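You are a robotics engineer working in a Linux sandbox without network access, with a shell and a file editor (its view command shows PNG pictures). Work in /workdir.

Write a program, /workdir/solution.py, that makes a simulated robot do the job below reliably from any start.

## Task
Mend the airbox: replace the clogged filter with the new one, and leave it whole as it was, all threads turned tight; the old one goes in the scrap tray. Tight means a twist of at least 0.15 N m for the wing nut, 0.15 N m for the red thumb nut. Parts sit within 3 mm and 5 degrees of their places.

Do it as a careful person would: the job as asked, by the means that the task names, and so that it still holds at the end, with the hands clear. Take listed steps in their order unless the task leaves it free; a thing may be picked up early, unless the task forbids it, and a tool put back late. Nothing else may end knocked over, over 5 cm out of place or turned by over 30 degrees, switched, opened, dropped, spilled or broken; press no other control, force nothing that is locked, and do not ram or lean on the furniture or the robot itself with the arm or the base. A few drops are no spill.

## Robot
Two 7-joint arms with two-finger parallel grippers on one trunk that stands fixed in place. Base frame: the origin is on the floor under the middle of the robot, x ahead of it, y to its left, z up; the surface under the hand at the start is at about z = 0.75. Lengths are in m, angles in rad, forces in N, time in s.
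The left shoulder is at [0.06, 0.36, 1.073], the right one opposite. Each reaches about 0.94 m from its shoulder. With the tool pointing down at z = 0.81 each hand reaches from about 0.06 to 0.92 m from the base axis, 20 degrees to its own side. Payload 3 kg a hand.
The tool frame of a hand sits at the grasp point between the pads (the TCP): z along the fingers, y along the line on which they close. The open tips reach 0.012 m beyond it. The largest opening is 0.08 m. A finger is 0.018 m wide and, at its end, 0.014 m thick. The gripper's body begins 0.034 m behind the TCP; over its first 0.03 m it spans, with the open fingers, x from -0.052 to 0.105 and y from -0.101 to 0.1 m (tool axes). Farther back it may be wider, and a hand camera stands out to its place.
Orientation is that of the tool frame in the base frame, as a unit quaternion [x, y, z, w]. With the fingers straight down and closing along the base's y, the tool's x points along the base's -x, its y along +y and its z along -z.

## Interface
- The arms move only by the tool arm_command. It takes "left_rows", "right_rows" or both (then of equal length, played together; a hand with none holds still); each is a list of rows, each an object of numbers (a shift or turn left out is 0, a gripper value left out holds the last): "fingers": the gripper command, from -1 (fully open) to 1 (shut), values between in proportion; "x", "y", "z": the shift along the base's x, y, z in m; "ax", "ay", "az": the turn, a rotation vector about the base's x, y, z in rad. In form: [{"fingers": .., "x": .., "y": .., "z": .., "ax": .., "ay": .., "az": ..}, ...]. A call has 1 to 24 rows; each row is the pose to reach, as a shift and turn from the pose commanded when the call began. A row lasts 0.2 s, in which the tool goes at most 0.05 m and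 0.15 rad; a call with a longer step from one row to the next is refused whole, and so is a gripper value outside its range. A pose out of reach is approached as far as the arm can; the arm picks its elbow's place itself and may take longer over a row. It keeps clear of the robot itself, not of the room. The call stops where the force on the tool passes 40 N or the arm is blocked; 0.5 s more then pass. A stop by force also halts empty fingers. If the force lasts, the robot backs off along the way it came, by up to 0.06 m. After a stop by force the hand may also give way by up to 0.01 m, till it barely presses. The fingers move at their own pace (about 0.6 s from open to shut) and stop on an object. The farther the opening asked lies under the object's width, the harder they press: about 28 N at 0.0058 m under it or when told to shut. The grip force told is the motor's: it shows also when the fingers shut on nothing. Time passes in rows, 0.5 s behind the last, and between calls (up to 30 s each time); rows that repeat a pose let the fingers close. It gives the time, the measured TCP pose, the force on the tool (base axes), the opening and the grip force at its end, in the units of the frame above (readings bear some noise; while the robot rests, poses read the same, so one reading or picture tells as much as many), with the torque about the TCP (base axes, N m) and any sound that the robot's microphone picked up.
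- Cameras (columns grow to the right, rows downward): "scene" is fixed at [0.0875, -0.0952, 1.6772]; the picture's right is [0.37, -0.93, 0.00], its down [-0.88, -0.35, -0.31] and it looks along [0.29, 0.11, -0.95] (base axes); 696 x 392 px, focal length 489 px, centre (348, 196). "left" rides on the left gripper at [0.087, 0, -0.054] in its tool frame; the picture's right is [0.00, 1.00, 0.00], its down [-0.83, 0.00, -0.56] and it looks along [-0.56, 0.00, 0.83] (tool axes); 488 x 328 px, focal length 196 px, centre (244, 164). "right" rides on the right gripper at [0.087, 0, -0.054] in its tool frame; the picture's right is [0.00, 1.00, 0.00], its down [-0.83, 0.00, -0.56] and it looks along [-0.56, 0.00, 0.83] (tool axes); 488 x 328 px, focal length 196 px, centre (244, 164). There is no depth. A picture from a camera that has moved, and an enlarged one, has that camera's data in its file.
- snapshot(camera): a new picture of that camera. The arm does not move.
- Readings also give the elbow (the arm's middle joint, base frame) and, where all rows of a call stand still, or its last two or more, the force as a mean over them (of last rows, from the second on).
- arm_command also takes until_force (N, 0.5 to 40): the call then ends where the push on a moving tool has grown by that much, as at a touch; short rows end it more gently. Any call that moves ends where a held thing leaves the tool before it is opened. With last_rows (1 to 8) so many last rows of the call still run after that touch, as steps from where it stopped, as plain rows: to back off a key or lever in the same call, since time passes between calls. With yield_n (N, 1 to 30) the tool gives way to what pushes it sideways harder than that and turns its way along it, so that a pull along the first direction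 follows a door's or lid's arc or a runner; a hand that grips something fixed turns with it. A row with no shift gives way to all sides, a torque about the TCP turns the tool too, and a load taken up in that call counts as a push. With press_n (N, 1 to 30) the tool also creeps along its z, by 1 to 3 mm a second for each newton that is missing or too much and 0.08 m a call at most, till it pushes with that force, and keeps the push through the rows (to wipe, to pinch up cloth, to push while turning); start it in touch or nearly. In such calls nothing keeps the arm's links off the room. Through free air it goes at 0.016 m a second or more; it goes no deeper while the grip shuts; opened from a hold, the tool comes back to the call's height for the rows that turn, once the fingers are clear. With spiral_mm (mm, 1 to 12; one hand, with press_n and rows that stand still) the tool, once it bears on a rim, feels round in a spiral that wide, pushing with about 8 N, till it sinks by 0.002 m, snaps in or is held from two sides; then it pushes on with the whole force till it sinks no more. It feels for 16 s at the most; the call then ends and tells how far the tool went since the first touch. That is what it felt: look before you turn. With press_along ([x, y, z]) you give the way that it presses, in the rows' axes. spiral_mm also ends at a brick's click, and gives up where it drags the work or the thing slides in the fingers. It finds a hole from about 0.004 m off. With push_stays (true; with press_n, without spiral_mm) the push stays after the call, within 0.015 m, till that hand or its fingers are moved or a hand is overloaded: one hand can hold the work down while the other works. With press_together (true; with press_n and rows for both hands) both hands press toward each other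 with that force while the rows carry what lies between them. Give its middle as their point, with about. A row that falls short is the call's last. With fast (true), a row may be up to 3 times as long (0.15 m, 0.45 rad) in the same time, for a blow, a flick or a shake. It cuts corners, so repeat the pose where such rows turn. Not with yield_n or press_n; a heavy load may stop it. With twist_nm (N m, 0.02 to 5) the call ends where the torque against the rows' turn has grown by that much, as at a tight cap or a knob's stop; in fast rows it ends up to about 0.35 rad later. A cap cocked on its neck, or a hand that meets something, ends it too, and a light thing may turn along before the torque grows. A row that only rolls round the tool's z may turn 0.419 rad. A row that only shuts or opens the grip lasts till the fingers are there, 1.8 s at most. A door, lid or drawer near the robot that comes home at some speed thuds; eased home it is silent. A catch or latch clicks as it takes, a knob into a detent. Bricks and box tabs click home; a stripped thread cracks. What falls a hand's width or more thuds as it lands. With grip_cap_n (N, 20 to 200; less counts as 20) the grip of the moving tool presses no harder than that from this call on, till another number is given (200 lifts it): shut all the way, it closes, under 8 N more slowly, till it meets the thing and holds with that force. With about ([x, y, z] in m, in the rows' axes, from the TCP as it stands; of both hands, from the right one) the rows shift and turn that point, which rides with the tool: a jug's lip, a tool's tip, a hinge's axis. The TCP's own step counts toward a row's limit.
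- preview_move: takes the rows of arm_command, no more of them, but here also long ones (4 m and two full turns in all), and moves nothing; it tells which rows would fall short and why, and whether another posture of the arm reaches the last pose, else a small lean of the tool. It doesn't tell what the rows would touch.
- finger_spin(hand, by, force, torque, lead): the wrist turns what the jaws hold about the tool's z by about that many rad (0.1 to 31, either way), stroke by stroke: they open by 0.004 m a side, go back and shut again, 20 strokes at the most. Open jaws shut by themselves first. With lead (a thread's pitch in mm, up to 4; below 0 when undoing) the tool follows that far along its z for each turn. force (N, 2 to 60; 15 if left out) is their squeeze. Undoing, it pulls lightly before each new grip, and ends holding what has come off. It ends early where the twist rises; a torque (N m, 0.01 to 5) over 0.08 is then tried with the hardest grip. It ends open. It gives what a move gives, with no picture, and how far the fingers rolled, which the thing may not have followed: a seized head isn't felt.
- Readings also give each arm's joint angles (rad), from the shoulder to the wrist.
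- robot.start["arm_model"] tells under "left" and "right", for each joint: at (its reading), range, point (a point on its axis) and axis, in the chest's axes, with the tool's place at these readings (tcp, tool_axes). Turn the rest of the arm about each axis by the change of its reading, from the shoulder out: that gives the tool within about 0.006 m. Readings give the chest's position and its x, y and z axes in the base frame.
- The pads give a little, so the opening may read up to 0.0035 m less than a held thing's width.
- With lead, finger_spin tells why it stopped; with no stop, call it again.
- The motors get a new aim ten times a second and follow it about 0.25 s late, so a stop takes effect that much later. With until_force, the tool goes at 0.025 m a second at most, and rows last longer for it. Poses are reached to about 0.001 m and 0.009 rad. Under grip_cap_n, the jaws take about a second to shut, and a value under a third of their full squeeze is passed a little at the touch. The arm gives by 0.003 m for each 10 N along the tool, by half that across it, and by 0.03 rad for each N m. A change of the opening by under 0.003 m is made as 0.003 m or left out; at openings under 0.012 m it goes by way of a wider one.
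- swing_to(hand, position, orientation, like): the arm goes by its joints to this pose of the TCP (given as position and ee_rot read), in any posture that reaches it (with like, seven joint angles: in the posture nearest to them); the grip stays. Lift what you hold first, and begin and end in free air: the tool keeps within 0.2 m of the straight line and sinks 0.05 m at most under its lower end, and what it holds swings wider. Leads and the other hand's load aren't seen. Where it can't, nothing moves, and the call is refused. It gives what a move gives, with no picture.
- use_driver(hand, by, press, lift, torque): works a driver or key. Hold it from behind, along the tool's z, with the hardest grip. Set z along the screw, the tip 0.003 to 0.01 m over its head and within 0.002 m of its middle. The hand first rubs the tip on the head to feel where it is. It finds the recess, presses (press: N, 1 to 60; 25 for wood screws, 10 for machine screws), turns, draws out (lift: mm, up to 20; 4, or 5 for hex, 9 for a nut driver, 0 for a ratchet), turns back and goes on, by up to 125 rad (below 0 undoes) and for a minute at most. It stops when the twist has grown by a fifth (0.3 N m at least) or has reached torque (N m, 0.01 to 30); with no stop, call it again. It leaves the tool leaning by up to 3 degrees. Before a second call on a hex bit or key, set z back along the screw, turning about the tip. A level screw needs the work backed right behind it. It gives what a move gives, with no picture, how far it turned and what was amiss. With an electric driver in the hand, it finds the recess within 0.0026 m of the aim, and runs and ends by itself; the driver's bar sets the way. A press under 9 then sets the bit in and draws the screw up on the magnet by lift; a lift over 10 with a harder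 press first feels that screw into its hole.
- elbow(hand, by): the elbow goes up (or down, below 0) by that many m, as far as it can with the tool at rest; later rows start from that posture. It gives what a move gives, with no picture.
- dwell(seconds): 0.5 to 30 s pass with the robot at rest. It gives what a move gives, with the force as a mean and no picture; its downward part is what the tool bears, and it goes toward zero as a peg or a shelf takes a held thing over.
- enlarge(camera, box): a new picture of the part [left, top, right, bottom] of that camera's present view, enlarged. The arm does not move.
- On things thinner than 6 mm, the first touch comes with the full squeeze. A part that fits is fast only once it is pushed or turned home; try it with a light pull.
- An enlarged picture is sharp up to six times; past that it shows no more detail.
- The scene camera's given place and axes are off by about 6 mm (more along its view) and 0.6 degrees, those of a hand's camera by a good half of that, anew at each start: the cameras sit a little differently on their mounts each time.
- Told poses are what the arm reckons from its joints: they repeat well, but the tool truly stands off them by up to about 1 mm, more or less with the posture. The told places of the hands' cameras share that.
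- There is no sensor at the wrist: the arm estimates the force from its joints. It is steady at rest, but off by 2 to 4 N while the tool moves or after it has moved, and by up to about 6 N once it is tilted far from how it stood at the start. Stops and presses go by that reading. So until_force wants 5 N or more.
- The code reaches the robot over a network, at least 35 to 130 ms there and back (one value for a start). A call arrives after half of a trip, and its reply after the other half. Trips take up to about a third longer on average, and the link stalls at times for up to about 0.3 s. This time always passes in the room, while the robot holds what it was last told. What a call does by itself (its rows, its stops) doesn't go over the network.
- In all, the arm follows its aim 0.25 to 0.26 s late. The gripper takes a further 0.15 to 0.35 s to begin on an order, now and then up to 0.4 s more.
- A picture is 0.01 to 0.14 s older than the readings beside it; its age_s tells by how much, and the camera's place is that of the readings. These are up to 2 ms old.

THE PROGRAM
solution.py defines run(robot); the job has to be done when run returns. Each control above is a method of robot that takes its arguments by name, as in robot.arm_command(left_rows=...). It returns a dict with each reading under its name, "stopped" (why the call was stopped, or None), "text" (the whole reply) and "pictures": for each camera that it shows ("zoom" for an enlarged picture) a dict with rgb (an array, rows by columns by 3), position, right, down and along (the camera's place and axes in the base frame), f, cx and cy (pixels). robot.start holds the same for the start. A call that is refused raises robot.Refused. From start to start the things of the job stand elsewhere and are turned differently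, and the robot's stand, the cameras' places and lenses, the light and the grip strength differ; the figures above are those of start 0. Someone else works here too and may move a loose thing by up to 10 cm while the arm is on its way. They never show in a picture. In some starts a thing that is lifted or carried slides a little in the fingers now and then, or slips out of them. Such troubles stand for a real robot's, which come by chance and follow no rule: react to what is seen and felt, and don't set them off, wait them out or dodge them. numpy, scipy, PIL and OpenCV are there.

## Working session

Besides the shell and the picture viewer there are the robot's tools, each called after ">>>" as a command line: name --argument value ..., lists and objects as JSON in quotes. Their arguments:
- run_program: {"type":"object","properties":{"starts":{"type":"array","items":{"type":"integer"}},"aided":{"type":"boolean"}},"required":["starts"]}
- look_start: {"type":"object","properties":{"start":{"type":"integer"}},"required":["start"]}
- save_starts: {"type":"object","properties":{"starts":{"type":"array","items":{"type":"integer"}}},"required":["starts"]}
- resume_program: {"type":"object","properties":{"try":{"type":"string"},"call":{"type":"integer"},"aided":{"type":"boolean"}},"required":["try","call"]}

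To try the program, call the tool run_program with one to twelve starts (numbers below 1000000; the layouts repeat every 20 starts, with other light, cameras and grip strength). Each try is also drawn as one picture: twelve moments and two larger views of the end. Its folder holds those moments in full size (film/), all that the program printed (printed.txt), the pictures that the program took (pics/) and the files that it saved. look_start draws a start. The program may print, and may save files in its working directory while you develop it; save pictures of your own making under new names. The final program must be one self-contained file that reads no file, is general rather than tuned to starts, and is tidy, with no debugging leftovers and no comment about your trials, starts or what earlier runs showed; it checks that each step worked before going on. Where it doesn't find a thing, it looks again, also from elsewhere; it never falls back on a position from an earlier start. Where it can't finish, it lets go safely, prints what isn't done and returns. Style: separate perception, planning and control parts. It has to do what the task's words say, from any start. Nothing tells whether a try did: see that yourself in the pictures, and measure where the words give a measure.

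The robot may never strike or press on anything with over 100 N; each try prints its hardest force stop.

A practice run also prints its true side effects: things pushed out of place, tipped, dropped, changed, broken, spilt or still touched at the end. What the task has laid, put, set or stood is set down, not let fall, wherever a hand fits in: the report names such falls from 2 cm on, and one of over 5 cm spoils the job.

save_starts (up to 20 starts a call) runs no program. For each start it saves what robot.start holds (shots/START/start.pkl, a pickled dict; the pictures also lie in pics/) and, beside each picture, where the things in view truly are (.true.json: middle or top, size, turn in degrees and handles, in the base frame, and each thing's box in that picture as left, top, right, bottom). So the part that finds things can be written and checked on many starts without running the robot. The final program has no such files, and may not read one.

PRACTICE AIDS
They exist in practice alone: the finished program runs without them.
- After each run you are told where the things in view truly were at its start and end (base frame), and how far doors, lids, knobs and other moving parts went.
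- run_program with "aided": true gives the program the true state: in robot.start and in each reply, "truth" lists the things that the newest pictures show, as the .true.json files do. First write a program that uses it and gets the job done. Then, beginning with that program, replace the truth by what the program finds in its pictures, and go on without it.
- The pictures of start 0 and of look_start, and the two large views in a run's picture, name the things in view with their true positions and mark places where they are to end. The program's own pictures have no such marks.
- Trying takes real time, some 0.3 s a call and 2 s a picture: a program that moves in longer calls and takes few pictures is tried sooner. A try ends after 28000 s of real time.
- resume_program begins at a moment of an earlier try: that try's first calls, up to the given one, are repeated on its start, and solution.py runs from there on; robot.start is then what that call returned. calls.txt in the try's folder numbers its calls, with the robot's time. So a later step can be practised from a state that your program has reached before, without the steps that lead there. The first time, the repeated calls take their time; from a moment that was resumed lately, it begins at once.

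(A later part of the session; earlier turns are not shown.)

```bash
cd /workdir && for s in 3 5 6 7; do echo == $s; L=runs/014_start$s/log.txt; n=$(grep -n 'sight.*wing' $L | head -1 | cut -d: -f1); tail -n +$n $L | cut -c1-150 | awk 'NR<=10 || /^[a-z]/ || /stopped/' ; done
```

```text
== 3
sight c136 wing nut at[0.3575, 0.0447, 0.827] yaw90.3 err[ 0.51 -0.26  0.  ] tyaw-91.0 tilt0 0.6189
  c137 t258 n1  p[0.3564, 0.0447, 0.8754] y1.58 F[0.5, 1.0, 0.3] Mz-0.05 w0.0459 g0.1  
  c138 t259 n1  p[0.3565, 0.0447, 0.8628] y1.58 F[0.0, -0.8, -0.9] Mz0.01 w0.0459 g0.0  
  c139 t261 n6 {'until_force': 8} p[0.3581, 0.045, 0.8407] y1.57 F[-0.7, 0.9, 0.4] Mz0.07 w0.0459 g0.1  
  c140 t263 n1  p[0.3579, 0.0451, 0.8408] y1.57 F[-1.9, 1.2, 0.9] Mz0.1 w0.0117 g37.3  
  c141 t266 n12 {'press_n': 20} p[0.3571, 0.0447, 0.8411] y-2.63 F[-5.8, -4.9, 19.9] Mz0.07 w0.0111 g37.0  
  c142 t267 n1  p[0.3571, 0.0447, 0.8411] y-2.63 F[-3.1, 1.0, 2.4] Mz0.07 w0.0111 g37.0  
  c143 t272 n19  p[0.3587, 0.0448, 0.8405] y-2.63 F[-0.4, -1.0, 1.9] Mz-0.03 w0.0114 g36.7  
  c144 t278 n19  p[0.3589, 0.045, 0.8407] y-2.63 F[-1.8, -2.3, -0.7] Mz0.0 w0.0114 g37.2  
  c145 t284 n19  p[0.3583, 0.0443, 0.8417] y-2.62 F[-1.9, 1.3, 1.5] Mz-0.03 w0.0114 g37.3  
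rise c160 wing nut at[0.3603, 0.043, 0.8299] yaw9.3 err[ 3.31 -1.05 -3.1 ] tyaw-172.0 tilt0 0.5380 0.0029
== 5
sight c139 wing nut at[0.4717, -0.0274, 0.827] yaw86.9 err[-0.26  1.56  0.  ] tyaw-92.0 tilt0 0.5857
  c140 t269 n1  p[0.4711, -0.0278, 0.8753] y1.52 F[-0.5, 1.2, -1.0] Mz-0.06 w0.046 g0.0  
  c141 t270 n1  p[0.4713, -0.0279, 0.8621] y1.52 F[0.3, 0.6, 0.1] Mz-0.11 w0.046 g0.1  
  c142 t272 n6 {'until_force': 8} p[0.4721, -0.0276, 0.8409] y1.52 F[-0.2, -0.4, -1.1] Mz-0.14 w0.046 g0.1  
  c143 t274 n1  p[0.4721, -0.0276, 0.841] y1.52 F[-0.4, -0.3, -0.3] Mz-0.14 w0.0118 g41.7  
  c144 t277 n11 {'press_n': 20} p[0.4714, -0.0284, 0.8414] y-2.99 F[-8.0, -6.5, 23.0] Mz-0.14 w0.011 g41.7  
  c145 t278 n1  p[0.4718, -0.0282, 0.8414] y-2.99 F[-2.6, 0.0, 3.0] Mz-0.19 w0.011 g42.1  
  c146 t284 n19  p[0.4723, -0.0264, 0.8403] y-2.98 F[0.7, 2.2, -1.6] Mz-0.24 w0.0114 g42.0  
  c147 t289 n19  p[0.4729, -0.0269, 0.8414] y-2.99 F[-1.4, -1.0, 1.7] Mz-0.19 w0.0114 g42.1  
  c148 t295 n19  p[0.4724, -0.0255, 0.8415] y-2.99 F[-1.2, 1.7, 3.3] Mz-0.08 w0.0114 g41.7  
rise c163 wing nut at[0.47, -0.027, 0.8309] yaw170.0 err[ 1.98 -0.02 -2.12] tyaw170.0 tilt0 0.7300 0.0039
== 6
sight c137 wing nut at[0.3441, -0.0782, 0.827] yaw82.4 err[0.06 0.84 0.  ] tyaw-99.0 tilt0 0.5813
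  c138 t275 n1  p[0.3442, -0.0791, 0.8751] y1.44 F[1.2, -0.2, 3.2] Mz0.1 w0.046 g0.1  
  c139 t276 n1  p[0.3438, -0.0785, 0.8623] y1.44 F[0.6, 0.9, 0.8] Mz0.04 w0.046 g0.1  
  c140 t278 n6 {'until_force': 8} p[0.3441, -0.0785, 0.8401] y1.44 F[0.7, 0.1, -0.1] Mz0.18 w0.046 g0.1  
  c141 t280 n1  p[0.3441, -0.0787, 0.84] y1.44 F[1.1, -1.0, 0.4] Mz0.17 w0.0121 g42.0  
  c142 t281 n12 {'press_n': 20} p[0.3435, -0.0784, 0.8396] y1.44 F[0.8, 0.4, 0.7] Mz0.14 w0.0121 g42.0 stopped in row 3 (right hand): the force on t 
  c143 t285 n15  p[0.3453, -0.0784, 0.8408] y-2.93 F[0.6, 0.3, 0.9] Mz0.13 w0.0023 g41.6  
  c144 t291 n19  p[0.3448, -0.0779, 0.8411] y-2.92 F[-0.5, 0.6, 0.6] Mz0.04 w0.0 g32.8  
  c145 t297 n19  p[0.3452, -0.0779, 0.8416] y-2.92 F[0.0, -0.7, 0.8] Mz-0.04 w0.0 g32.6  
  c146 t303 n19  p[0.3452, -0.0781, 0.8422] y-2.92 F[1.4, 1.0, 0.6] Mz0.17 w0.0 g32.3  
rise c160 wing nut at[0.3443, -0.0758, 0.8256] yaw99.7 err[56.28 40.18 -2.35] tyaw56.0 tilt0 0.1340 -0.0014
== 7
sight c135 wing nut at[0.4306, -0.0114, 0.827] yaw110.1 err[-0.39  0.64  0.  ] tyaw-70.0 tilt0 0.5543
  c136 t260 n1  p[0.4298, -0.0114, 0.8755] y1.91 F[0.0, -1.6, -1.4] Mz0.03 w0.0461 g0.0  
  c137 t260 n1  p[0.43, -0.0112, 0.8627] y1.93 F[1.3, -1.0, -1.8] Mz-0.1 w0.0461 g0.1  
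  c138 t262 n6 {'until_force': 8} p[0.4307, -0.012, 0.84] y1.92 F[0.1, -1.3, -0.9] Mz-0.07 w0.0461 g0.1  
  c139 t264 n1  p[0.4305, -0.0121, 0.8401] y1.92 F[0.6, -1.5, -1.6] Mz-0.1 w0.0119 g37.9  
  c140 t266 n10 {'press_n': 20} p[0.4299, -0.0113, 0.8395] y3.07 F[-5.9, -5.4, 21.9] Mz-0.26 w0.0113 g38.5  
  c141 t267 n1  p[0.43, -0.0113, 0.8395] y3.07 F[-0.3, 0.3, 6.4] Mz-0.26 w0.0113 g38.3  
  c142 t274 n19  p[0.4314, -0.0112, 0.8382] y3.07 F[0.3, -2.0, -1.6] Mz0.08 w0.0232 g38.2  
  c143 t277 n19  p[0.4318, -0.0113, 0.8407] y-0.07 F[0.7, 1.4, -1.8] Mz-0.09 w0.0188 g0.4 stopped in row 11 (right hand): the force on  
```

```bash
cd /workdir && for s in 9 10 11 12; do echo == $s; L=runs/014_start$s/log.txt; grep -E 'wing|^stud|SLIP|MOVED' $L | tail -n +2 | cut -c1-170 | head -14 ; done; grep -B8 -A3 SLIPPED runs/014_start4/log.txt | cut -c1-150
```

```text
== 9
rise c163 wing nut at[0.384, -0.0263, 0.8331] yaw125.9 err[ 0.02 -0.3   0.09] tyaw127.0 tilt0 0.7068 0.0061
sight c168 wing nut at[0.3839, -0.0269, 0.8331] yaw126.4 err[-0.06 -0.86  0.09] tyaw127.0 tilt0 0.6973
hold c178 wing nut at[0.3472, -0.4285, 0.7949] yaw59.5 err[ 0.23  2.46 -0.13] tyaw-119.0 tilt0 0.6372 p[ 0.03 -0.04 13.83] r[-0.    0.    0.72]
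down c180 wing nut -0.0002
   MOVED 236 new filter [0.366, -0.311, 0.779] 11.0 [0.381, -0.026, 0.894] -2.0
   MOVED 252 new filter [0.381, -0.026, 0.894] -2.0 [0.385, -0.027, 0.783] -2.0
sight c283 wing nut at[0.346, -0.4299, 0.75] yaw61.7 err[0.96 1.14 0.  ] tyaw-119.0 tilt0 0.6674
hold c294 wing nut at[0.3855, -0.0256, 0.8634] yaw-13.6 err[ 2.49 -0.63 -1.62] tyaw165.0 tilt0 0.5792 p[-2.24  0.2  15.21] r[-0.   -0.   -0.04]
stud c295 [ 0.5  -0.56  0.  ] 0.6521
fit c299 wing nut 0.0056 [-0.42  0.71]
hold c306 wing nut at[0.3866, -0.0266, 0.8612] yaw-13.4 err[ 3.66 -0.6  -2.8 ] tyaw165.0 tilt0 0.5772 p[-2.98  0.01 16.89] r[-0.   -0.   -0.31]
stud c307 [ 0.37 -0.33  0.  ] 0.6627
fit c313 wing nut 0.0037 [0.05 0.01]
hold c320 wing nut at[0.385, -0.0263, 0.8634] yaw-13.4 err[ 2.07 -0.3  -0.61] tyaw165.0 tilt0 0.5940 p[-0.96 -0.17 14.81] r[-0.    0.   -0.22]
== 10
rise c161 wing nut at[0.3633, -0.0068, 0.8331] yaw-8.8 err[0.25 0.19 0.08] tyaw171.0 tilt0 0.6504 0.0061
sight c165 wing nut at[0.3631, -0.0066, 0.8331] yaw-8.8 err[0.14 0.39 0.08] tyaw171.0 tilt0 0.6429
hold c175 wing nut at[0.4933, 0.1986, 0.7925] yaw-30.4 err[ 2.3  -1.41 -1.54] tyaw150.0 tilt0 0.6206 p[-3.2  -0.09 15.53] r[-0.   -0.    0.31]
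down c177 wing nut -0.0014
   MOVED 232 new filter [0.393, -0.203, 0.779] 155.0 [0.36, -0.007, 0.894] 59.0
   MOVED 248 new filter [0.36, -0.007, 0.894] 59.0 [0.364, -0.007, 0.783] 59.0
sight c271 wing nut at[0.4795, 0.1865, 0.75] yaw-26.7 err[-77.49 -36.49   0.  ] tyaw143.0 tilt0 0.0962
sight c274 wing nut at[0.5564, 0.223, 0.75] yaw-37.9 err[-0.57 -0.02  0.  ] tyaw143.0 tilt0 0.6201
sight c278 wing nut at[0.5567, 0.2226, 0.75] yaw-39.5 err[-0.35 -0.4   0.  ] tyaw143.0 tilt0 0.6674
hold c289 wing nut at[0.3663, -0.0072, 0.864] yaw-5.5 err[ 3.26 -0.16 -2.01] tyaw177.0 tilt0 0.5871 p[-3.12  0.11 14.44] r[-0.   -0.    0.68]
stud c290 [-0.19 -0.04  0.  ] 0.6759
fit c294 wing nut 0.0050 [0.43 0.76]
hold c301 wing nut at[0.3656, -0.0078, 0.8638] yaw-5.8 err[ 2.65  0.17 -2.16] tyaw177.0 tilt0 0.5857 p[-3.05  0.1  14.46] r[-0.   -0.    0.97]
stud c302 [-0.15  0.01  0.  ] 0.6708
== 11
   MOVED 161 air filter housing [0.48, 0.049, 0.795] -88.0 [0.471, 0.061, 0.795] -51.0
rise c162 wing nut at[0.4612, 0.0515, 0.8331] yaw177.9 err[0.23 0.46 0.13] tyaw178.0 tilt0 0.7275 0.0061
sight c165 wing nut at[0.4613, 0.0513, 0.8331] yaw178.4 err[0.33 0.29 0.13] tyaw178.0 tilt0 0.7263
hold c175 wing nut at[0.5339, -0.3241, 0.7952] yaw89.6 err[ 0.85 -0.11  0.16] tyaw-90.0 tilt0 0.6282 p[ 1.7  -0.46 13.64] r[0.  0.  0.3]
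down c177 wing nut -0.0002
   MOVED 233 new filter [0.549, -0.203, 0.779] -144.0 [0.465, 0.048, 0.894] -142.0
   MOVED 235 new filter [0.465, 0.048, 0.894] -142.0 [0.465, 0.048, 0.984] -142.0
   MOVED 241 new filter [0.465, 0.048, 0.984] -142.0 [0.46, 0.05, 0.894] -105.0
   MOVED 257 new filter [0.46, 0.05, 0.894] -105.0 [0.46, 0.052, 0.783] -105.0
sight c281 wing nut at[0.533, -0.3228, 0.75] yaw86.9 err[0.98 0.24 0.  ] tyaw-90.0 tilt0 0.6756
hold c292 wing nut at[0.4651, 0.0549, 0.8601] yaw39.1 err[ 5.11  3.91 -3.92] tyaw-138.0 tilt0 0.6609 p[-6.17  0.19 17.89] r[ 0.   -0.    0.56]
stud c293 [-0.12  0.02  0.  ] 0.6230
fit c299 wing nut 0.0024 [ 0.26 -0.03]
hold c306 wing nut at[0.4647, 0.0547, 0.8616] yaw38.9 err[ 4.63  3.69 -3.37] tyaw-138.0 tilt1 0.6517 p[-5.85 -0.16 16.88] r[0.   0.   0.88]
== 12
rise c158 wing nut at[0.4893, -0.0755, 0.832] yaw-7.2 err[ 1.26 -0.49 -0.98] tyaw-9.0 tilt0 0.6422 0.0050
sight c162 wing nut at[0.489, -0.0752, 0.832] yaw-8.7 err[ 1.05 -0.16 -0.98] tyaw-9.0 tilt0 0.7225
hold c172 wing nut at[0.4261, -0.4843, 0.794] yaw60.7 err[ 1.08  1.74 -1.04] tyaw60.0 tilt0 0.6261 p[-0.79  0.14 14.23] r[ 0.    0.   -0.68]
down c174 wing nut -0.0017
   MOVED 231 new filter [0.504, -0.382, 0.779] 117.0 [0.489, -0.075, 0.894] 82.0
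   MOVED 247 new filter [0.489, -0.075, 0.894] 82.0 [0.489, -0.077, 0.783] 71.0
sight c281 wing nut at[0.4243, -0.4868, 0.75] yaw60.9 err[ 0.28 -0.79  0.  ] tyaw60.0 tilt0 0.6951
hold c292 wing nut at[0.4815, -0.0683, 0.872] yaw-44.5 err[-6.29  6.59  6.85] tyaw-46.0 tilt0 0.6530 p[10.51 -0.14  6.55] r[ 0.08 12.18 -0.74]
stud c293 [-0.03 -0.17  0.  ] 0.6476
fit c299 wing nut -0.0009 [0.2  0.11]
sight c305 wing nut at[0.5018, -0.088, 0.8332] yaw-44.1 err[-12.24  12.99  18.21] tyaw-45.0 tilt0 0.4893
turned c323 wing nut 34.7240 T([0.487, -0.143, 0.759], 113.0, 121) H([0.5, -0.083], -135.0)
turned c326 wing nut 36.8511 T([0.49, -0.14, 0.759], 113.0, 121) H([0.503, -0.08], -136.0)
last c329 wing nut 0.4377 T([0.491, -0.139, 0.759], 113.0, 121) H([0.505, -0.08], -136.0)
  c117 t243 n1  p[0.5166, 0.004, 0.8752] y-0.20 F[-1.5, 0.0, 0.5] Mz0.15 w0.0741 g0.0  
  c118 t244 n1  p[0.5168, 0.0043, 0.8623] y-0.20 F[-2.9, -1.6, 1.6] Mz0.07 w0.0741 g0.0  
  c119 t245 n6 {'until_force': 8} p[0.5166, 0.0039, 0.84] y-0.20 F[-2.3, 0.8, 2.7] Mz-0.13 w0.0741 g0.0  
  c120 t247 n1  p[0.5166, 0.0039, 0.8401] y-0.20 F[-2.2, -0.1, 2.6] Mz-0.06 w0.0541 g32.0  
  c121 t248 n3  p[0.5161, 0.0031, 0.8721] y-0.19 F[-1.9, 0.0, -0.7] Mz-0.19 w0.0541 g32.3  
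  c122 t249 n1  p[0.5163, 0.0031, 0.8841] y-0.20 F[-3.6, -0.1, 2.7] Mz-0.05 w0.0541 g0.0  
  c123 t250 n14  p[0.5167, -0.0037, 0.8841] y-0.17 F[-1.5, 0.6, 1.4] Mz-0.11 w0.0 g0.1 stopped in row 1 (right hand): the held thing 
  c124 t251 n3  p[0.5164, -0.0043, 0.984] y-0.17 F[-1.7, -0.2, -0.1] Mz-0.17 w0.0 g23.8  
SLIPPED c126 cover T([0.517, 0.004, 0.836], -101.0, 0) H([0.531, 0.001], -101.0)
```

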